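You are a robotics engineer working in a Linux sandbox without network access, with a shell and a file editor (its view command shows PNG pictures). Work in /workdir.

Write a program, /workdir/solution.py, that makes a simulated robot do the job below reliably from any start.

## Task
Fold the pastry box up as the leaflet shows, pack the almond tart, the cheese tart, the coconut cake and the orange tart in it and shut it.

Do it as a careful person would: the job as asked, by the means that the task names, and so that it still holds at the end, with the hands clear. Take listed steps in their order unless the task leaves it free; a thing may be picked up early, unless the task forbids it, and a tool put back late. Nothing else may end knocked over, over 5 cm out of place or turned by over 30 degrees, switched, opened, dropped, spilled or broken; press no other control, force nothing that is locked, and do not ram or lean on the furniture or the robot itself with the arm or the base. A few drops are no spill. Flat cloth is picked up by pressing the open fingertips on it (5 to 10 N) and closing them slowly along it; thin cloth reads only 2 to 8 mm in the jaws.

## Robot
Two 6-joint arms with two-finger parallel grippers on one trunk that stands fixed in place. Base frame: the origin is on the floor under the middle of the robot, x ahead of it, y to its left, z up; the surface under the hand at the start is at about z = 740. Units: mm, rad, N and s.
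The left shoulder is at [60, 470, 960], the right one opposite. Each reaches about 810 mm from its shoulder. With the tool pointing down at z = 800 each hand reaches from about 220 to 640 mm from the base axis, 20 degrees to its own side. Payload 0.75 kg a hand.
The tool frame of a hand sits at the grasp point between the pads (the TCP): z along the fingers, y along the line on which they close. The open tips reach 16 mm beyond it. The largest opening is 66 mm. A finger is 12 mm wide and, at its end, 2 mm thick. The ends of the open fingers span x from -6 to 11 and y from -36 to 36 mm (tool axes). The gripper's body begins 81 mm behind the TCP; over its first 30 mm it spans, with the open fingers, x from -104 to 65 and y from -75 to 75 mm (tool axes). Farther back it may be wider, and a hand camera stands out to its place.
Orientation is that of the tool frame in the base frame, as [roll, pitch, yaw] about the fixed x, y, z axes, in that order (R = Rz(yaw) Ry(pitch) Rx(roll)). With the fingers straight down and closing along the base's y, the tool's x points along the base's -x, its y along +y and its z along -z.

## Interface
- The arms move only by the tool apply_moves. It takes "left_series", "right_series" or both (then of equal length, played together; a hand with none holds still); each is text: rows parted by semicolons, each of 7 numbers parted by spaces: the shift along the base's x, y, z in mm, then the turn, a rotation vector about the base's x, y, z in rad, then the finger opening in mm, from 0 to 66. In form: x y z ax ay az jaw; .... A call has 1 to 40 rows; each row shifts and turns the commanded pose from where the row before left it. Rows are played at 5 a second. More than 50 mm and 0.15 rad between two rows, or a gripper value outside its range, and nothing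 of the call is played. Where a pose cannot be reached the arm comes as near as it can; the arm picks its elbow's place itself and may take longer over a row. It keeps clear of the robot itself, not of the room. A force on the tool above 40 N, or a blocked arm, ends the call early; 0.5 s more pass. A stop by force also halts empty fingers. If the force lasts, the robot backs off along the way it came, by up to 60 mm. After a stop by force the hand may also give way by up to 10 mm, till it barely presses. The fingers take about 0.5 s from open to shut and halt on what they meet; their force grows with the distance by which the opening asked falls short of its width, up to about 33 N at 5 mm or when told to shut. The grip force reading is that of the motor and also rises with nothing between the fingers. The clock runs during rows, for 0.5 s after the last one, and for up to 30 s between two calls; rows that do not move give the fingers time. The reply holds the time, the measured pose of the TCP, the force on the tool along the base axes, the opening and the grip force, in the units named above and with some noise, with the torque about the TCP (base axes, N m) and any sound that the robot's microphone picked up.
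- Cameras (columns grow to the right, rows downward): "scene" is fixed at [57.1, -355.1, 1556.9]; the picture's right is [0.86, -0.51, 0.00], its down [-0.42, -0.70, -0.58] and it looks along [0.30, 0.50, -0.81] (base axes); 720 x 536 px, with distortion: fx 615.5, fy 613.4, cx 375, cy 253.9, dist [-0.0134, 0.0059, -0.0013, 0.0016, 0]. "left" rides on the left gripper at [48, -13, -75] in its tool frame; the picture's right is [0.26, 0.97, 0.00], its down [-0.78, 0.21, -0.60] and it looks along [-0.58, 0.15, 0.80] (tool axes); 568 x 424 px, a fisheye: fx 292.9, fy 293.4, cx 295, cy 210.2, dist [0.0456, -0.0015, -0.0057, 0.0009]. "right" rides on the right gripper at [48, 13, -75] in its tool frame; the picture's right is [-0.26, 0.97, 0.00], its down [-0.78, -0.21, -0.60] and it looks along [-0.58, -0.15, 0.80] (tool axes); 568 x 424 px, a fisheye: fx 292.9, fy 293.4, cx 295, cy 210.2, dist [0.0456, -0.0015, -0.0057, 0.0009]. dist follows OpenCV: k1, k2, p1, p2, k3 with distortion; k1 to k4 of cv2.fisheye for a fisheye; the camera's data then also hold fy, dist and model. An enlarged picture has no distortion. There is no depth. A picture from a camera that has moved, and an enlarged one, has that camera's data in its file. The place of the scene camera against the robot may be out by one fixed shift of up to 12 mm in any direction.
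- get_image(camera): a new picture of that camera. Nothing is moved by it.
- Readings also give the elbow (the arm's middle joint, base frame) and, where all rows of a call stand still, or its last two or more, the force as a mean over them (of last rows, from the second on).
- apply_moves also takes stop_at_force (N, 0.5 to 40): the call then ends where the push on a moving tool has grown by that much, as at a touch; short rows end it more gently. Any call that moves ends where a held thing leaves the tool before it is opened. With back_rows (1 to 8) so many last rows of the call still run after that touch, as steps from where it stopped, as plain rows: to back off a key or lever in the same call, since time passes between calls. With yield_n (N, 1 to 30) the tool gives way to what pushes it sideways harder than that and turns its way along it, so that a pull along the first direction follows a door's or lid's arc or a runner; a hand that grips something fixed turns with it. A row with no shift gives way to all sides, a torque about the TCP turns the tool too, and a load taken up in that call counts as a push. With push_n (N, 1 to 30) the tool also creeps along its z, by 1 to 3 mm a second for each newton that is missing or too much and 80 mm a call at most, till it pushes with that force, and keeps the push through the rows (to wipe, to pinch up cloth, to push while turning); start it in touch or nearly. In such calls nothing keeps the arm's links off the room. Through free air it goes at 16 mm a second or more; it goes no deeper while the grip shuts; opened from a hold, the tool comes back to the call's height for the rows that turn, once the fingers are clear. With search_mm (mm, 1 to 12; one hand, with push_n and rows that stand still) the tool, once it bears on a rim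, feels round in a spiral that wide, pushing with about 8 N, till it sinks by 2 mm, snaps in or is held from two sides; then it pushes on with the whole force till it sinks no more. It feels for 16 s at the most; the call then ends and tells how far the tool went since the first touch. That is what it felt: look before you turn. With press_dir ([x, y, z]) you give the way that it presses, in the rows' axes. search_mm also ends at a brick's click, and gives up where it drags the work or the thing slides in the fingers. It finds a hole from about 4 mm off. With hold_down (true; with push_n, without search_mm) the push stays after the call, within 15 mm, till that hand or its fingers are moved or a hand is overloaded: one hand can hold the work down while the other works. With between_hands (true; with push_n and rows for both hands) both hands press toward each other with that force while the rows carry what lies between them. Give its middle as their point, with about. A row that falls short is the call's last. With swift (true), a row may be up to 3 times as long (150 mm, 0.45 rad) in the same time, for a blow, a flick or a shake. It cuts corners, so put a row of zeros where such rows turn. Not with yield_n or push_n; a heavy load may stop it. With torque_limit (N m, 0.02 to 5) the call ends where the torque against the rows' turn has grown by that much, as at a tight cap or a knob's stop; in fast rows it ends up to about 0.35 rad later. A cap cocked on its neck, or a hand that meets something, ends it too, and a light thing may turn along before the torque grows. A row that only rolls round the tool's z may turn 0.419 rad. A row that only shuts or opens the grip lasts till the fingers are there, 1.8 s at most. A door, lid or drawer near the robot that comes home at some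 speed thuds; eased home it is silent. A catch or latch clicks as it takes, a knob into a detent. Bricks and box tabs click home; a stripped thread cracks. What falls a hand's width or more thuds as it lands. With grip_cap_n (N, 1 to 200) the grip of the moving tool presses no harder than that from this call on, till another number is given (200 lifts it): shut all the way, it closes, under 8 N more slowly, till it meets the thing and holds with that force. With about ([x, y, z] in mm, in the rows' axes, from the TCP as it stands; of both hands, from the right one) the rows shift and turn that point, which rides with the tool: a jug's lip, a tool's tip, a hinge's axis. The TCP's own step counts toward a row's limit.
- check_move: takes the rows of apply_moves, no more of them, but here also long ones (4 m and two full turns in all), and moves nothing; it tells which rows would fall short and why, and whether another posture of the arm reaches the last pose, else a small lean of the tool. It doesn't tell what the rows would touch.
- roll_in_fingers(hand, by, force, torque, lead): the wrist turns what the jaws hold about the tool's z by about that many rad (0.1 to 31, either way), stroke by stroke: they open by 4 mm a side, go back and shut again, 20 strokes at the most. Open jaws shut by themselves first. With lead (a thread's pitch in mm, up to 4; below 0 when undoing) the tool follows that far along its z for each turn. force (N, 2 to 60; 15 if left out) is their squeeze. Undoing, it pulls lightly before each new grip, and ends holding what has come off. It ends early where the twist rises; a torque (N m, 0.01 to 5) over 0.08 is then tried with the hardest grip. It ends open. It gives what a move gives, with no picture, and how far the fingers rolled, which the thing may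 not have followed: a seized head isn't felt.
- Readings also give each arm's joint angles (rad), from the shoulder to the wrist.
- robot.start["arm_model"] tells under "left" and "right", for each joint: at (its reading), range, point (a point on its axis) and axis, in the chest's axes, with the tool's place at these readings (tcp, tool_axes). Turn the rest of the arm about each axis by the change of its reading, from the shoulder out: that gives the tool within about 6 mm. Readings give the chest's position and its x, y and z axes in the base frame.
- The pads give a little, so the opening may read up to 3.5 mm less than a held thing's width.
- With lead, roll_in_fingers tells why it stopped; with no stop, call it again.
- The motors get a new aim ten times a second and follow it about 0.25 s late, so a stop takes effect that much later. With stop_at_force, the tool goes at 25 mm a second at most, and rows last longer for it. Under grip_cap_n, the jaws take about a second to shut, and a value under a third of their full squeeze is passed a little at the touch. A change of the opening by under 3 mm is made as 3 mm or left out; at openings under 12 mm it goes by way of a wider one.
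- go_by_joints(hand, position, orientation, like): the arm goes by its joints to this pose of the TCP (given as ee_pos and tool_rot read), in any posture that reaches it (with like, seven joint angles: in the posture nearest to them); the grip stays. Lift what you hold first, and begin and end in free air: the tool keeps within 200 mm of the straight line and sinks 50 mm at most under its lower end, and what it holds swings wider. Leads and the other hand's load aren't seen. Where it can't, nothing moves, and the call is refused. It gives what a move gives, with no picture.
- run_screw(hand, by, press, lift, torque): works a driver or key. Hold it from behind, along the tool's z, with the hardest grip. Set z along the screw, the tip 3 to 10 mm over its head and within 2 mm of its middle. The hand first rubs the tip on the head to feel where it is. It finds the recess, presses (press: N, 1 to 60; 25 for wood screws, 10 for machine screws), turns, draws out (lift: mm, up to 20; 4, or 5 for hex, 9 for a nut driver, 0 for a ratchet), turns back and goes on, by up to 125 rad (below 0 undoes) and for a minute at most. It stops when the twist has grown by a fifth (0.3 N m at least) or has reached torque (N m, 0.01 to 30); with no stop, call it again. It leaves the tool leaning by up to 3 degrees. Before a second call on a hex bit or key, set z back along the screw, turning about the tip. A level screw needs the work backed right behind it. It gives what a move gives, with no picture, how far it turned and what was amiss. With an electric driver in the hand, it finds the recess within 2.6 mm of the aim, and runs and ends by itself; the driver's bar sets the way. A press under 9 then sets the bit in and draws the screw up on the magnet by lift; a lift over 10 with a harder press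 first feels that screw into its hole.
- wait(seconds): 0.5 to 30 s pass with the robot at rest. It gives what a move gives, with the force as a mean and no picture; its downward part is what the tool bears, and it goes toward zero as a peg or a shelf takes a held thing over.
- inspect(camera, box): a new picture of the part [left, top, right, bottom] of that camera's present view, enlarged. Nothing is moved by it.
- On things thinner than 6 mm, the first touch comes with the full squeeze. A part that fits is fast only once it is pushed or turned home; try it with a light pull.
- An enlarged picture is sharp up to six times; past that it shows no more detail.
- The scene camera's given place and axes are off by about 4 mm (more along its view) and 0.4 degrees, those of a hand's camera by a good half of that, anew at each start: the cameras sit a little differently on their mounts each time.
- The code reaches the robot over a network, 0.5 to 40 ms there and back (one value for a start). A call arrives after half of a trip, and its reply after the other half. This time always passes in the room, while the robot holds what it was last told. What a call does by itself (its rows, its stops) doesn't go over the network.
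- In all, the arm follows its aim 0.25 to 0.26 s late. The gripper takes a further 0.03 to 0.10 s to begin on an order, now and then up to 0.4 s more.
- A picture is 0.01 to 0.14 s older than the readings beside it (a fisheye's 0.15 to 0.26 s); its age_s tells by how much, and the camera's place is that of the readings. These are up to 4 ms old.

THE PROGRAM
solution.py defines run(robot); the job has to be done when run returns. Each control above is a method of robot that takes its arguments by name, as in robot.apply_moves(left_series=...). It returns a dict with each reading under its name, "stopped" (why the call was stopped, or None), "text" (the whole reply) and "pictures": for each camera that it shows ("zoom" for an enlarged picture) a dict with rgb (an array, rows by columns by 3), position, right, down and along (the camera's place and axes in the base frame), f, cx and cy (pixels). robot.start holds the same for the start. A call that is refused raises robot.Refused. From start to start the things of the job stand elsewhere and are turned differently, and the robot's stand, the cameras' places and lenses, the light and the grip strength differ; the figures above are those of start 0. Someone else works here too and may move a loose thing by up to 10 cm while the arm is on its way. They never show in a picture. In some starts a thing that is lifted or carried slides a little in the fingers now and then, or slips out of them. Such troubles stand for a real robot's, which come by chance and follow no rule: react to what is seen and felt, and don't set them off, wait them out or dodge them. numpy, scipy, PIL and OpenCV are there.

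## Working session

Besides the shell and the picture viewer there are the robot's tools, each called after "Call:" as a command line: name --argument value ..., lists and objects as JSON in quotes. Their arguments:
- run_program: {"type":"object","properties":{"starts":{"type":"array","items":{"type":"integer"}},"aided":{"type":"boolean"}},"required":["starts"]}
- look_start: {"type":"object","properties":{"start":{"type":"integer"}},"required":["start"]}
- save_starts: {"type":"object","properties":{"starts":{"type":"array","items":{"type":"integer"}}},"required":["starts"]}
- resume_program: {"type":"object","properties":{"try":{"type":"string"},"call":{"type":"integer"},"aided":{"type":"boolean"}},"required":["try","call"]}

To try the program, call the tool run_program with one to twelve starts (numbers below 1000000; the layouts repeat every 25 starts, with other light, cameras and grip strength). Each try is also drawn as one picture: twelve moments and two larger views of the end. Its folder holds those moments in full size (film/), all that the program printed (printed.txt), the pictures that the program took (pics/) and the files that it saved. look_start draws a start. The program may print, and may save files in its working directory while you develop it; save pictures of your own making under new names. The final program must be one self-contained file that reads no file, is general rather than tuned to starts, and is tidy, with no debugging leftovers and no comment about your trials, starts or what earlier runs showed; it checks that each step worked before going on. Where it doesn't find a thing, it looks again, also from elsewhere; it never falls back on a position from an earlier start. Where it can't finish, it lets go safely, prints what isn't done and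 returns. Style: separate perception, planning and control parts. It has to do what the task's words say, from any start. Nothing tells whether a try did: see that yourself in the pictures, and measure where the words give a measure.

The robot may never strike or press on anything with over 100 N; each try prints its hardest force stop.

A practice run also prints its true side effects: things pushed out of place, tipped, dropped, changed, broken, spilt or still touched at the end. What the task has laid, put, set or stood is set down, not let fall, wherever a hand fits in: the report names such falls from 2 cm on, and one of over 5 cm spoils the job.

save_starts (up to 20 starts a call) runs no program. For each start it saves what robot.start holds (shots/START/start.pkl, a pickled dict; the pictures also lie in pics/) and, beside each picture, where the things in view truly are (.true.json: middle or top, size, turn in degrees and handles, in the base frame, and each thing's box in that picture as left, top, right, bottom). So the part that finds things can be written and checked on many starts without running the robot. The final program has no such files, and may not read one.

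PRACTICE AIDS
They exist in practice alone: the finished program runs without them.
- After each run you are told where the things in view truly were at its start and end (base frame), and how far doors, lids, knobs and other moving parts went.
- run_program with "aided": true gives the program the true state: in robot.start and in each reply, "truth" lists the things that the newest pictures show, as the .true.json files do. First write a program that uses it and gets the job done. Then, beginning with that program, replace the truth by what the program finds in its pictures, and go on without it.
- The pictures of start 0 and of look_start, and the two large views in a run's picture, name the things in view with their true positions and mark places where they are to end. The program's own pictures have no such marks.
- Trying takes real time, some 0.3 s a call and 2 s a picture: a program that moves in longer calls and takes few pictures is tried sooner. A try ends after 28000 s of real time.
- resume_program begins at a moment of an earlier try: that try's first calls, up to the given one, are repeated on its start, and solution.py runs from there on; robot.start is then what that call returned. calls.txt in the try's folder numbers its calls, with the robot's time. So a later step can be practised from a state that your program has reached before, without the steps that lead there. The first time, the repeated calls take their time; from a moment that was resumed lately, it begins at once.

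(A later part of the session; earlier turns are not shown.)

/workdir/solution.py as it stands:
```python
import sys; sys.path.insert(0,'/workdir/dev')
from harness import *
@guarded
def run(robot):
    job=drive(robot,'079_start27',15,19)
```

Call:
resume_program --try "079_start27" --call 470 --aided true

```text
start 27: the program ran to its end; ended at 1087 s after 137 calls; force stops 0; side effects: none; picture: runs/080_start27/film.png
truly, at the start (base frame, mm): pastry box middle [382.0, 119.0, 741.0], turned -63.0 degrees; almond tart middle [345.0, -190.0, 755.0], turned 0.0 degrees; pastry box inside top [386.0, 121.0, 743.0], turned -63.0 degrees; cheese tart middle [345.0, -280.0, 755.0], turned 40.0 degrees; coconut cake middle [445.0, -190.0, 755.0], turned 80.0 degrees; orange tart middle [445.0, -280.0, 755.0], turned 120.0 degrees; red staff t-shirt middle [438.0, -487.0, 784.0], its own corners (two of the hem, then the upper outer ends) [[429.0, -393.0, 744.0], [457.0, -497.0, 742.0], [308.0, -406.0, 752.0], [497.0, -417.0, 741.0]], the middle of its top edge [405.0, -598.0, 745.0], 12% lying open; pastry box front wall middle [296.0, 76.0, 741.0], turned to 0.0 degrees (shut 90.0, open 0.0); pastry box right front ear middle [350.0, -31.0, 741.0], turned to -0.0 degrees (shut 90.0, open 0.0); small baking tray middle [395.0, -235.0, 745.0], turned -90.0 degrees; pastry box right outer wall middle [438.0, 8.0, 741.0], turned to 0.0 degrees (shut 90.0, open 0.0); pastry box right wall top middle [453.0, -22.0, 741.0], turned to 0.0 degrees (shut 90.0, open 0.0); pastry box back wall middle [469.0, 163.0, 741.0], turned to -0.0 degrees (shut 90.0, open 0.0); pastry box left front ear middle [243.0, 184.0, 741.0], turned to -0.0 degrees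 (shut 90.0, open 0.0); pastry box right inner wall middle [468.0, -52.0, 741.0], turned to 0.0 degrees (shut 90.0, open 0.0); pastry box left outer wall middle [327.0, 230.0, 741.0], turned to 0.0 degrees (shut 90.0, open 0.0)
truly, at the end (base frame, mm): pastry box middle [321.0, 71.0, 741.0], turned -1.0 degrees; almond tart middle [351.0, 45.0, 754.0], turned 47.0 degrees; pastry box inside top [321.0, 75.0, 743.0], turned -1.0 degrees; cheese tart middle [287.0, 44.0, 754.0], turned 82.0 degrees; coconut cake middle [354.0, 98.0, 754.0], turned 76.0 degrees; orange tart middle [291.0, 98.0, 754.0], turned 149.0 degrees; pastry box tuck flap middle [323.0, 156.0, 948.0], turned to 55.5 degrees (shut 90.0, open 0.0); pastry box lid middle [323.0, 156.0, 865.0], turned to -15.2 degrees (shut 90.0, open 0.0); pastry box right lid wing middle [403.0, 133.0, 873.0], turned to 94.0 degrees (shut 90.0, open 0.0); pastry box left lid wing middle [240.0, 136.0, 873.0], turned to 89.1 degrees (shut 90.0, open 0.0); pastry box front wall middle [320.0, 5.0, 772.0], turned to 90.7 degrees (shut 90.0, open 0.0); pastry box right wall top middle [411.0, 69.0, 802.0], turned to 93.4 degrees (shut 90.0, open 0.0); pastry box left wall top middle [231.0, 73.0, 802.0], turned to 92.9 degrees (shut 90.0, open 0.0); pastry box right front ear middle [411.0, 33.0, 770.0], turned to 89.6 degrees (shut 90.0, open 0.0); pastry box right inner wall middle [408.0, 69.0, 772.0], turned to 85.9 degrees (shut 90.0, open 0.0); pastry box left front ear middle [230.0, 37.0, 770.0], turned to 89.6 degrees (shut 90.0, open 0.0)
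truly, parts that move: pastry box front wall turns from 90 (shut) to 0 (open) degrees: 0 at the start, 0 to 149.1 on the way, 90.7 at the end; pastry box right front ear turns from 90 (shut) to 0 (open) degrees: -0 at the start, -31.2 to 146.9 on the way, 89.6 at the end; pastry box right outer wall turns from 90 (shut) to 0 (open) degrees: 0 at the start, -0.5 to 90.4 on the way, 89.6 at the end; pastry box right wall top turns from 90 (shut) to 0 (open) degrees: 0 at the start, -0.6 to 99 on the way, 93.4 at the end; pastry box back wall turns from 90 (shut) to 0 (open) degrees: -0 at the start, -0 to 148.9 on the way, 89.4 at the end; pastry box left front ear turns from 90 (shut) to 0 (open) degrees: -0 at the start, -32.1 to 147.1 on the way, 89.6 at the end; pastry box right inner wall turns from 90 (shut) to 0 (open) degrees: 0 at the start, 0 to 109.6 on the way, 85.9 at the end; pastry box left outer wall turns from 90 (shut) to 0 (open) degrees: 0 at the start, 0 to 90.4 on the way, 89.6 at the end
```

```bash
cd /workdir && grep "SIGHT\|Trouble\|^##\|Error\|GAVE" runs/080_start27/printed.txt | cut -c1-130
```

```text
## 15 packing the almond tart
   SIGHT = 25 [ 352.  -183.8] [] []
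Trouble in packing the almond tart: the pastry is no longer where it was.
   SIGHT = 25 [ 392.9 -218.8] [array([-0.2,  1.1])] ['1.00']
   SIGHT = 7 [ 392.7 -217.7] [array([ 0.3, -0.1])] ['1.00']
## 16 packing the cheese tart
   SIGHT = 25 [ 352.3 -273.7] [array([-0.,  0.])] ['1.00']
   SIGHT = 7 [ 352.3 -273.6] [array([0.6, 0.5])] ['1.00']
## 17 packing the coconut cake
   SIGHT = 25 [ 452.3 -183.7] [array([-0.7,  2.1])] ['0.97']
   SIGHT = 7 [ 451.7 -181.6] [array([0.5, 1.2])] ['0.81']
## 18 packing the orange tart
   SIGHT = 25 [ 452.6 -273.6] [array([0.9, 3.3])] ['0.92']
   SIGHT = 7 [ 453.5 -270.3] [array([0.6, 1. ])] ['0.78']
```

```bash
cd /workdir && ls && wc -l src/*.py && cat tools/build.sh
```

```text
__pycache__
bak
dev
pics
runs
shots
solution.py
src
start0
tools
  185 src/a_geom.py
  107 src/b_box.py
  178 src/c1_views.py
  198 src/c2_find_box.py
   70 src/c3_find_pastries.py
  148 src/d1_plan.py
  230 src/d2_plan_folds.py
  101 src/d3_plan_packing.py
  198 src/e_control.py
  149 src/f1_worker.py
  301 src/f2_folding.py
  250 src/f3_job.py
 2115 total
#!/bin/bash
# concatenates src/*.py into solution.py
cd /workdir && python3 - <<'PY'
import glob
open('solution.py','w').write('\n\n\n'.join(open(f).read().strip('\n') for f in sorted(glob.glob('src/*.py')))+'\n')
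PY
python3 -m py_compile solution.py && wc solution.py
```

```bash
cd /workdir && cat src/a_geom.py src/b_box.py src/c1_views.py
```

```text
import copy
import itertools
import re
from collections import namedtuple
from contextlib import contextmanager, suppress
from functools import partial

import cv2
import numpy as np
from scipy import ndimage
from scipy.spatial import ConvexHull, KDTree
from scipy.spatial.transform import Rotation

# ---------------------------------------------------------------------------
# Geometry
# ---------------------------------------------------------------------------

EX, EY, EZ = np.eye(3)
rad, deg = np.radians, np.degrees


class Failed(Exception):
    """A step of the job could not be done."""


class Unreachable(Failed):
    """A planned pose lies outside what the arm can do."""


def vec(*values):
    return np.array(values, float)


def unit(v):
    v = np.asarray(v, float)
    return v / np.linalg.norm(v, axis=-1, keepdims=True)


def turn(rotvec):
    return cv2.Rodrigues(np.array(rotvec, float))[0]


def turn_of(matrix):
    return Rotation.from_matrix(matrix).as_rotvec()


def wrap(angle):
    return (angle + np.pi) % (2 * np.pi) - np.pi


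def pose(position=(0, 0, 0), axes=np.eye(3)):
    out = np.eye(4)
    out[:3, :3], out[:3, 3] = axes, position
    return out


def inverse(frame):
    return pose(-frame[:3, :3].T @ frame[:3, 3], frame[:3, :3].T)


def carry(frame, points):
    return np.asarray(points, float) @ frame[:3, :3].T + frame[:3, 3]


def shifted(frame, shift):
    return pose(frame[:3, 3] + shift, frame[:3, :3])


def hinge(point, axis, degrees):
    """The motion that turns about the line through point along axis."""
    axes = turn(np.asarray(axis, float) * rad(degrees))
    return pose(point - axes @ point, axes)


def apart(a, b):
    """The distance and the angle between two poses."""
    return vec(np.linalg.norm(b[:3, 3] - a[:3, 3]), np.linalg.norm(turn_of(b[:3, :3] @ a[:3, :3].T)))


def blend(a, b, share):
    step = turn_of(b[:3, :3] @ a[:3, :3].T)
    return pose(a[:3, 3] + share * (b[:3, 3] - a[:3, 3]), turn(step * share) @ a[:3, :3])


def pointing(position, along, closing):
    """A hand pose with the fingers along one direction, closing along another."""
    z = unit(along)
    y = unit(closing - z * np.dot(closing, z))
    return pose(position, np.column_stack([np.cross(y, z), y, z]))


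def rolled(tip, degrees):
    return tip @ hinge(np.zeros(3), EZ, degrees)


def level(degrees):
    return vec(np.cos(rad(degrees)), np.sin(rad(degrees)), 0)


def level_grid(around, reach, step):
    """A square of points about a point, at height zero."""
    shifts = np.arange(-reach, reach + step / 2, step)
    return np.stack(np.meshgrid(around[0] + shifts, around[1] + shifts, [0.0], indexing="ij"), -1)[:, :, 0]


def leaning(heading, tilt):
    """The direction that leans from straight down toward a heading."""
    return level(heading) * np.sin(rad(tilt)) - EZ * np.cos(rad(tilt))


# ---------------------------------------------------------------------------
# Arm kinematics. A hand's pose is that of the middle between its fingertips.
# ---------------------------------------------------------------------------

HANDS = ("left", "right")
OTHER = dict(zip(HANDS, HANDS[::-1]))
SHOULDER = {"left": vec(60, 470, 960), "right": vec(60, -470, 960)}
MIRROR = {"left": vec(-1, 1, 1, -1, 1, -1), "right": np.ones(6)}
UPPER_ARM, FOREARM, WRIST_TO_TCP = vec(59.55, 0, 300), 300.0, 199.7
TCP_TO_TIP = pose((2.5, 0, 16))
JOINT_LOW = vec(-3.054, -1.815, 0.035, -3.054, -1.832, -3.054)
JOINT_HIGH = vec(3.054, 1.221, 3.106, 3.054, 2.199, 3.054)
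JOINT_MARGIN = vec(0.1, 0.08, 0.2, 0.2, 0.2, 0.2)
JOINT_STIFFNESS = vec(43, 265, 227, 10.4, 42, 10.4) * 1e3
JOINT_LEVERS = vec(600, 600, 480, 220, 220, 100)
JAW_MAX, FULL_SPAN = 66.0, 594.0
STAND_X, STAND_TOP = 187.0, 835.0


def arm_frames(hand, joints):
    """Elbow, wrist and hand pose at these joint angles."""
    q = joints * MIRROR[hand]
    upper = turn(EZ * q[0]) @ turn(EY * q[1])
    fore = upper @ turn(EY * q[2])
    tool = fore @ turn(EZ * q[3]) @ turn(EY * q[4]) @ turn(EZ * q[5])
    elbow = SHOULDER[hand] + upper @ UPPER_ARM
    wrist = elbow + fore[:, 2] * FOREARM
    return elbow, wrist, pose(wrist + tool[:, 2] * WRIST_TO_TCP, tool) @ TCP_TO_TIP


def forward(hand, joints):
    return arm_frames(hand, joints)[2]


def backward(hand, tip, like=None):
    """Joint angles for a hand pose: nearest to `like`, else with the wrist bent down."""
    tcp = tip @ inverse(TCP_TO_TIP)
    wrist = tcp[:3, 3] - tcp[:3, 2] * WRIST_TO_TCP - SHOULDER[hand]
    span, upper = np.linalg.norm(wrist), np.linalg.norm(UPPER_ARM)
    if span > upper + FOREARM - 2:
        raise Unreachable(f"the {hand} arm is too short for {np.round(tip[:3, 3])}")
    crank = np.arctan2(UPPER_ARM[0], UPPER_ARM[2])
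    waist = np.arctan2(wrist[1], wrist[0])
    shoulder = (np.arctan2(np.hypot(*wrist[:2]), wrist[2]) - crank
                - np.arccos((upper ** 2 + span ** 2 - FOREARM ** 2) / (2 * upper * span)))
    elbow = crank + np.arccos((span ** 2 - upper ** 2 - FOREARM ** 2) / (2 * upper * FOREARM))
    rest = (turn(EZ * waist) @ turn(EY * (shoulder + elbow))).T @ tcp[:3, :3]
    roll, bend = np.arctan2(rest[1, 2], rest[0, 2]), np.arccos(np.clip(rest[2, 2], -1, 1))
    spin = np.arctan2(rest[2, 1], -rest[2, 0])
    options = [vec(waist, shoulder, elbow, roll, bend, spin) * MIRROR[hand],
               vec(waist, shoulder, elbow, wrap(roll + np.pi), -bend, wrap(spin + np.pi)) * MIRROR[hand]]
    if like is None:
        return options[0]
    options = [like + wrap(q - like) for q in options]
    return min(options, key=lambda q: np.abs(q - like).sum())


def within_range(joints, margin):
    return np.all(joints > JOINT_LOW + margin) and np.all(joints < JOINT_HIGH - margin)


def joint_give(hand, joints, force):
    """How far the command must lie beyond these joint angles for the fingertips to push with a force."""
    tip = forward(hand, joints)[:3, 3]
    levers = np.array([forward(hand, joints + step)[:3, 3] - tip for step in 1e-5 * np.eye(6)]) / 1e-5
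    return levers @ force / JOINT_STIFFNESS


def joint_lag(hand, joints, direction):
    """How far the soft joints rest from their command after moving in these directions."""
    elbow, wrist, tip = arm_frames(hand, joints)
    middle = (0.75 * elbow + 0.9 * wrist + 0.35 * tip[:3, 3]) / 2 - SHOULDER[hand]
    load = 2 * 9.81e-3 * np.hypot(*middle[:2])
    return rad(vec(0, 0.165 * load, 0.33, 0.04, 0.06, -0.06)
               - direction * vec(0.1, 0.115 * load, 0.45, 0.25, 0.23, 0.2))
# ---------------------------------------------------------------------------
# The box: rigid panels joined by creases. Its frame lies on the table under the
# middle of the floor, with x toward the lid and y to the left.
# ---------------------------------------------------------------------------

TABLE, CARD, RIM = 740.0, 2.8, 64.0
WALL_X, LID_X, TUCK_X, FRONT_EDGE, TUCK_EDGE = 66.4, 127.6, 256.6, -127.2, 310.5
EAR_Y, OUTER_Y, TOP_Y, INNER_Y, WING_Y = 90.0, 93.2, 154.3, 161.0, 82.0
EAR_EDGE, SIDE_EDGE, WING_EDGE, TAB_X = 152.3, 219.8, 134.0, 35.0
SIGN, END = {"left": 1, "right": -1}, {"back": 1, "front": -1}


class Panel:
    """A panel's outline in the flat blank, and the crease that joins it to its parent."""

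    def __init__(self, parent, pivot, axis, outline):
        self.parent, self.axis = parent, axis
        self.pivot = vec(*pivot, CARD / 2)
        flat = np.array(outline, float)
        x, y = flat.T
        self.outline = flat if np.sum(x * np.roll(y, -1) - y * np.roll(x, -1)) > 0 else flat[::-1]
        self.sides = ConvexHull(flat).equations

    def outside(self, points):
        """About how far points of the flat blank lie outside this panel; below zero within it."""
        return (points[..., :2] @ self.sides[:, :2].T + self.sides[:, 2]).max(-1)


def make_panels():
    def both(half):
        return half + [(x, -y) for x, y in half[::-1] if y]

    panels = {
        "floor": Panel(None, (0, 0), EZ, both([(WALL_X, OUTER_Y), (-WALL_X, OUTER_Y)])),
        "front": Panel("floor", (-WALL_X, 0), EY, both(
            [(-WALL_X, EAR_Y), (FRONT_EDGE, EAR_Y), (FRONT_EDGE, 10.5), (-120, 7.5), (-116.7, 0)])),
        "back": Panel("floor", (WALL_X, 0), -EY, both([(LID_X, EAR_Y), (WALL_X, EAR_Y)])),
        "lid": Panel("back", (LID_X, 0), -EY, both([(TUCK_X, WING_Y), (LID_X, WING_Y)])),
        "tuck": Panel("lid", (TUCK_X, 0), -EY, both(
            [(TUCK_EDGE, 58), (308, 67.5), (301, 75), (291, 77.6), (TUCK_X, 77.6)])),
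    }
    ear = np.array([(70, EAR_Y), (125.7, EAR_Y), (123.4, 127.4), (110, EAR_EDGE), (73.7, EAR_EDGE), (70, 149)])
    wing = np.array([(130.5, WING_Y), (250, WING_Y), (232.5, WING_EDGE), (186, WING_EDGE),
                     (157, 115), (143, 104), (134.5, 92.5)])
    for side, s in SIGN.items():
        for wall, end in END.items():
            panels[f"{side} {wall} ear"] = Panel(wall, (0, s * EAR_Y), s * EX, ear * (end, s))
        panels[f"{side} wing"] = Panel("lid", (0, s * WING_Y), s * EX, wing * (1, s))
        parent = "floor"
        for part, y0, x0, y1, x1 in (("outer", OUTER_Y, 68.2, TOP_Y, 68.2), ("top", TOP_Y, 64, INNER_Y, 64),
                                     ("inner", INNER_Y, 64, SIDE_EDGE, 61.2)):
            outline = [(-x0, s * y0), (x0, s * y0), (x1, s * y1), (-x1, s * y1)]
            panels[f"{side} {part}"] = Panel(parent, (0, s * y0), s * EX, outline)
            parent = f"{side} {part}"
    return panels


PANELS = make_panels()
NAMES = list(PANELS)


def hangs_on(name, creases):
    """Whether a panel moves with one of these creases."""
    return name is not None and (name in creases or hangs_on(PANELS[name].parent, creases))


class Box:
    """Where the box stands and how far each crease is folded, in degrees."""

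    def __init__(self, x, y, heading, angles=None):
        self.x, self.y, self.heading = self.place = x, y, heading
        self.angles = {**dict.fromkeys(PANELS, 0.0), **(angles or {})}
        self.frame = pose((x, y, TABLE), turn(EZ * rad(heading)))
        self.frames = None

    def at(self, x, y, heading):
        return Box(x, y, heading, self.angles)

    def folded(self, angles):
        return Box(self.x, self.y, self.heading, {**self.angles, **angles})

    def near(self, place, slack=1):
        return np.all(apart(self.frame, Box(*place).frame) < slack * vec(24, rad(11)))

    def holds(self, point):
        return PANELS["floor"].outside(carry(inverse(self.frame), point)) < 0

    def fast(self, name):
        """Whether a crease is held square by a finished side."""
        side, *part = name.split()
        return side in SIGN and part != ["wing"] and self.angles[f"{side} top"] == 90

    def curl(self, side):
        """How far a side's inner wall is curled over from its outer one."""
        return self.angles[f"{side} top"] + self.angles[f"{side} inner"]

    def panel_frames(self):
        """For each panel, the frame that takes its points in the flat blank to where they are."""
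        if self.frames is None:
            self.frames = {}
            for name, panel in PANELS.items():
                parent = self.frames.get(panel.parent, self.frame)
                self.frames[name] = parent @ hinge(panel.pivot, panel.axis, self.angles[name])
        return self.frames

    def stacked_frames(self):
        return np.array(list(self.panel_frames().values()))
# ---------------------------------------------------------------------------
# Perception: pictures and the edges in them
# ---------------------------------------------------------------------------

EDGE_WAYS = 12


def nudge(values):
    return pose(values[:3], turn(values[3:]))


class View:
    """One picture: its lens, its place as read and as it truly is (frame), and its edges."""

    def __init__(self, picture, camera, joints=None):
        self.camera, self.joints = camera, joints
        self.read = pose(picture["position"], np.column_stack([picture[k] for k in ("right", "down", "along")]))
        self.frame = self.read
        self.focal = vec(picture["f"], picture.get("fy") or picture["f"])
        self.centre = vec(picture["cx"], picture["cy"])
        self.fisheye, self.bend = picture.get("model") == "fisheye", picture.get("dist")
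        self.rgb = cv2.GaussianBlur(np.asarray(picture["rgb"], np.float32), (0, 0), 0.7)
        light = self.rgb.mean(2)
        warmth = (self.rgb[..., 0] - self.rgb[..., 2]) / (light + 40)
        self.shade = np.dstack([np.log(light + 25), 1.5 * cv2.GaussianBlur(warmth, (0, 0), 0.8)])
        dark = (light < 0.36 * min(np.percentile(light, 75), 190)).astype(np.uint8)
        self.blind = cv2.dilate(cv2.erode(dark, np.ones((7, 7))), np.ones((15, 15)))
        self.blind[:4] = self.blind[-4:] = self.blind[:, :4] = self.blind[:, -4:] = 1
        self.maps = {}

    def project(self, points):
        x, y, z = np.moveaxis(carry(inverse(self.frame), points), -1, 0)
        if self.fisheye:
            out = np.hypot(x, y) + 1e-9
            angle = np.minimum(np.arctan2(out, z), 1.5)
            scale = angle * np.polyval([*self.bend[::-1], 1], angle * angle) / out
            x, y = x * scale, y * scale
        else:
            x, y = x / np.maximum(z, 1), y / np.maximum(z, 1)
            if self.bend is not None:
                k1, k2, p1, p2, k3 = self.bend
                rr = np.minimum(x * x + y * y, 2)
                scale = 1 + rr * (k1 + rr * (k2 + rr * k3)) + 2 * p1 * y + 2 * p2 * x
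                x, y = x * scale + p2 * rr, y * scale + p1 * rr
        return np.stack([x, y], -1) * self.focal + self.centre

    def cells(self, pixels):
        height, width = self.blind.shape
        return (np.clip(pixels[..., 1] + 0.5, 0, height - 1).astype(int),
                np.clip(pixels[..., 0] + 0.5, 0, width - 1).astype(int))

    def scale(self, point):
        """Pixels for each millimetre at a point."""
        return self.focal[0] / np.linalg.norm(point - self.frame[:3, 3], axis=-1)

    def edge_map(self, spread):
        """For each direction of an edge, how surely a sharp one runs within `spread` pixels of each pixel."""
        spread = int(round(spread))
        if spread not in self.maps:
            sharp = self.shade - cv2.GaussianBlur(self.shade, (0, 0), 3)
            du, dv = (cv2.Scharr(sharp, -1, *way) / 32 for way in ((1, 0), (0, 1)))
            total = (du * du + dv * dv).sum(2) + 1e-9
            strength = total / (total + 0.015 ** 2)
            disc = cv2.getStructuringElement(cv2.MORPH_ELLIPSE, (2 * spread + 1,) * 2)
            layers = []
            for way in np.arange(EDGE_WAYS) * np.pi / EDGE_WAYS:
                across = ((dv * np.float32(np.cos(way)) - du * np.float32(np.sin(way))) ** 2).sum(2) / total
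                layer = cv2.dilate(cv2.GaussianBlur(strength * across ** 8, (0, 0), 1), disc)
                layers.append(cv2.GaussianBlur(layer, (0, 0), 0.3 + 0.6 * spread))
            self.maps[spread] = np.array(layers) - np.mean(layers, 0)
        return self.maps[spread]

    def support(self, points, tangents, spread):
        """How surely the picture shows an edge at each of these points, and whether it shows the point at all."""
        pixels = self.project(points)
        du, dv = np.moveaxis(self.project(points + tangents) - pixels, -1, 0)
        way = np.rint(np.arctan2(dv, du) / np.pi * EDGE_WAYS).astype(int) % EDGE_WAYS
        rows, columns = self.cells(pixels)
        shown = self.blind[rows, columns] == 0
        return self.edge_map(spread)[way, rows, columns] * shown, shown


class Edges:
    """Points along the edges of the panels, in the flat blank."""

    def __init__(self, panel, crease, points, tangents):
        self.panel, self.crease, self.points, self.tangents = panel, crease, points, tangents

    def part(self, keep):
        return Edges(self.panel[keep], self.crease[keep], self.points[keep], self.tangents[keep])

    def placed(self, box):
        frames = box.stacked_frames()[self.panel]
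        return (np.einsum("nij,nj->ni", frames[:, :3, :3], self.points) + frames[:, :3, 3],
                np.einsum("nij,nj->ni", frames[:, :3, :3], self.tangents))


def make_edges(step=4.0):
    rows = []
    for index, (name, panel) in enumerate(PANELS.items()):
        joined = [other for other in NAMES[1:] if name in (other, PANELS[other].parent)]
        for a, b in zip(panel.outline, np.roll(panel.outline, -1, 0)):
            length, tangent = np.linalg.norm(b - a), vec(*unit(b - a), 0)
            crease = [NAMES.index(other) for other in joined if abs(tangent @ PANELS[other].axis) > 0.999
                      and abs(np.cross(tangent, vec(*a, 0) - PANELS[other].pivot)[2]) < 0.1]
            for along in np.linspace(2.5, length - 2.5, int((length - 4) / step) + 1) if length > 8 else ():
                rows.append((index, crease[0] if crease else 0, vec(*a, CARD / 2) + tangent * along, tangent))
    edges = Edges(*map(np.array, zip(*rows)))
    x, y, _ = np.abs(edges.points.T)
    return edges.part((y < SIDE_EDGE - 1) | (np.abs(x - TAB_X) > 16))


EDGES = make_edges()


def edges_in_sight(view, box, panels=NAMES):
    """The edges of these panels that no other panel hides from a view."""
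    bent = np.abs([box.angles[name] for name in NAMES]) > 30
    edges = EDGES.part(((EDGES.crease == 0) | bent[EDGES.crease]) & np.isin(NAMES, panels)[EDGES.panel])
    backs = np.linalg.inv(box.stacked_frames())
    eyes = (backs @ view.frame[:, 3])[:, :3]
    sight = unit(eyes[edges.panel] - edges.points)
    rim_shows = (np.cross(edges.tangents, EZ) * sight).sum(1) > 0
    edges.points[:, 2] += np.sign(sight[:, 2]) * np.where(rim_shows & (edges.crease == 0), 0.25, 0.5) * CARD
    points = edges.placed(box)[0]
    rays = view.frame[:3, 3] - points
    clear = np.abs((edges.tangents * sight).sum(1)) < 0.95
    for height in (TABLE + 40, STAND_TOP):
        clear &= points[:, 0] + rays[:, 0] * np.maximum(height - points[:, 2], 0) / np.maximum(rays[:, 2], 1) > STAND_X + 8
    for index, (back, eye) in enumerate(zip(backs, eyes)):
        local = carry(back, points)
        depth = local[:, 2] - CARD / 2
        share = depth / (local[:, 2] - eye[2] + 1e-9)
        hit = local + share[:, None] * (eye - local)
        clear &= (edges.panel == index) | (share < 1e-4) | (share > 1) | (PANELS[NAMES[index]].outside(hit) > 0.5)
    return edges.part(clear)


class Match:
    """The box's edges, each paired with the strongest edge of a picture within reach (in pixels) across it."""

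    def __init__(self, view, box, reach, panels=NAMES):
        edges = edges_in_sight(view, box, panels)
        edges = edges.part(view.blind[view.cells(view.project(edges.placed(box)[0]))] == 0)
        points, tangents = edges.placed(box)
        pixels = view.project(points)
        along = unit(view.project(points + tangents) - pixels + 1e-9)
        across = along[:, ::-1] * (1, -1)
        step = max(0.2, reach / 25)
        offsets = np.arange(-reach - 3, reach + 3, step)
        line = pixels[:, None] + across[:, None] * offsets[:, None]
        strength = np.zeros(line.shape[:2])
        if len(line):
            profile = np.mean([cv2.remap(view.shade, np.float32(line + k * along[:, None]), None, cv2.INTER_LINEAR,
                                         borderMode=cv2.BORDER_REPLICATE) for k in (-1.5, 0, 1.5)], 0)
            slope = ndimage.gaussian_filter1d(profile, max(0.6 / step, 1), axis=1, order=1) / step
            strength = np.linalg.norm(slope, axis=2) * (view.blind[view.cells(line)] == 0)
        peak = (strength >= np.roll(strength, 1, 1)) & (strength > np.roll(strength, -1, 1)) & (strength > 0.01)
        merit = peak * np.minimum(strength, 0.08) * np.maximum(0, 1 - 0.6 * (offsets / reach) ** 2)
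        merit[:, np.abs(offsets) > reach] = 0
        found = merit.max(1) > 0
        self.view, self.expected, self.edges, self.across = view, edges.panel, edges.part(found), across[found]
        self.pixels = line[np.arange(len(line)), merit.argmax(1)][found]

    def misses(self, box):
        return ((self.view.project(self.edges.placed(box)[0]) - self.pixels) * self.across).sum(1)


def solve(misses, start, prior, spread, tolerance, rounds=4):
    """The values that make the misses small, outliers aside, and lie near the prior, by the measure of spread."""
    values = np.array(start, float)
    for _ in range(rounds):
        now = misses(values) / tolerance
        slopes = np.array([misses(values + step) / tolerance - now for step in np.diag(spread) * 1e-4]) / 1e-4
        weighted = slopes / (1 + now * now) ** 1.5
        normal = weighted @ slopes.T + 4 * np.eye(len(values))
        values -= spread * np.linalg.solve(normal, weighted @ now + 4 * (values - prior) / spread)
    return values
```

```bash
cd /workdir && tools/build.sh && cp -r src bak/src_080 && cp solution.py bak/solution_081.py && python3 -m pyflakes solution.py 2>&1 | head; python3 - <<'E'
import ast,re,collections
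s=open('/workdir/solution.py').read()
t=ast.parse(s)
names=[]
for n in ast.walk(t):
    if isinstance(n,(ast.FunctionDef,ast.ClassDef)): names.append(n.name)
for n in t.body:
    if isinstance(n,ast.Assign):
        for x in ast.walk(n):
            if isinstance(x,ast.Name) and isinstance(x.ctx,ast.Store) and x.id.isupper(): names.append(x.id)
for n in set(names):
    if len(re.findall(r'\b'+n+r'\b',s))<2: print('unused',n)
print([l for l in s.splitlines() if re.search(r'open\(|pickle|truth|imwrite|os\.',l)])
E
```

```text
 2137 11826 99793 solution.py
python3.13: No module named pyflakes
unused run
[]
```

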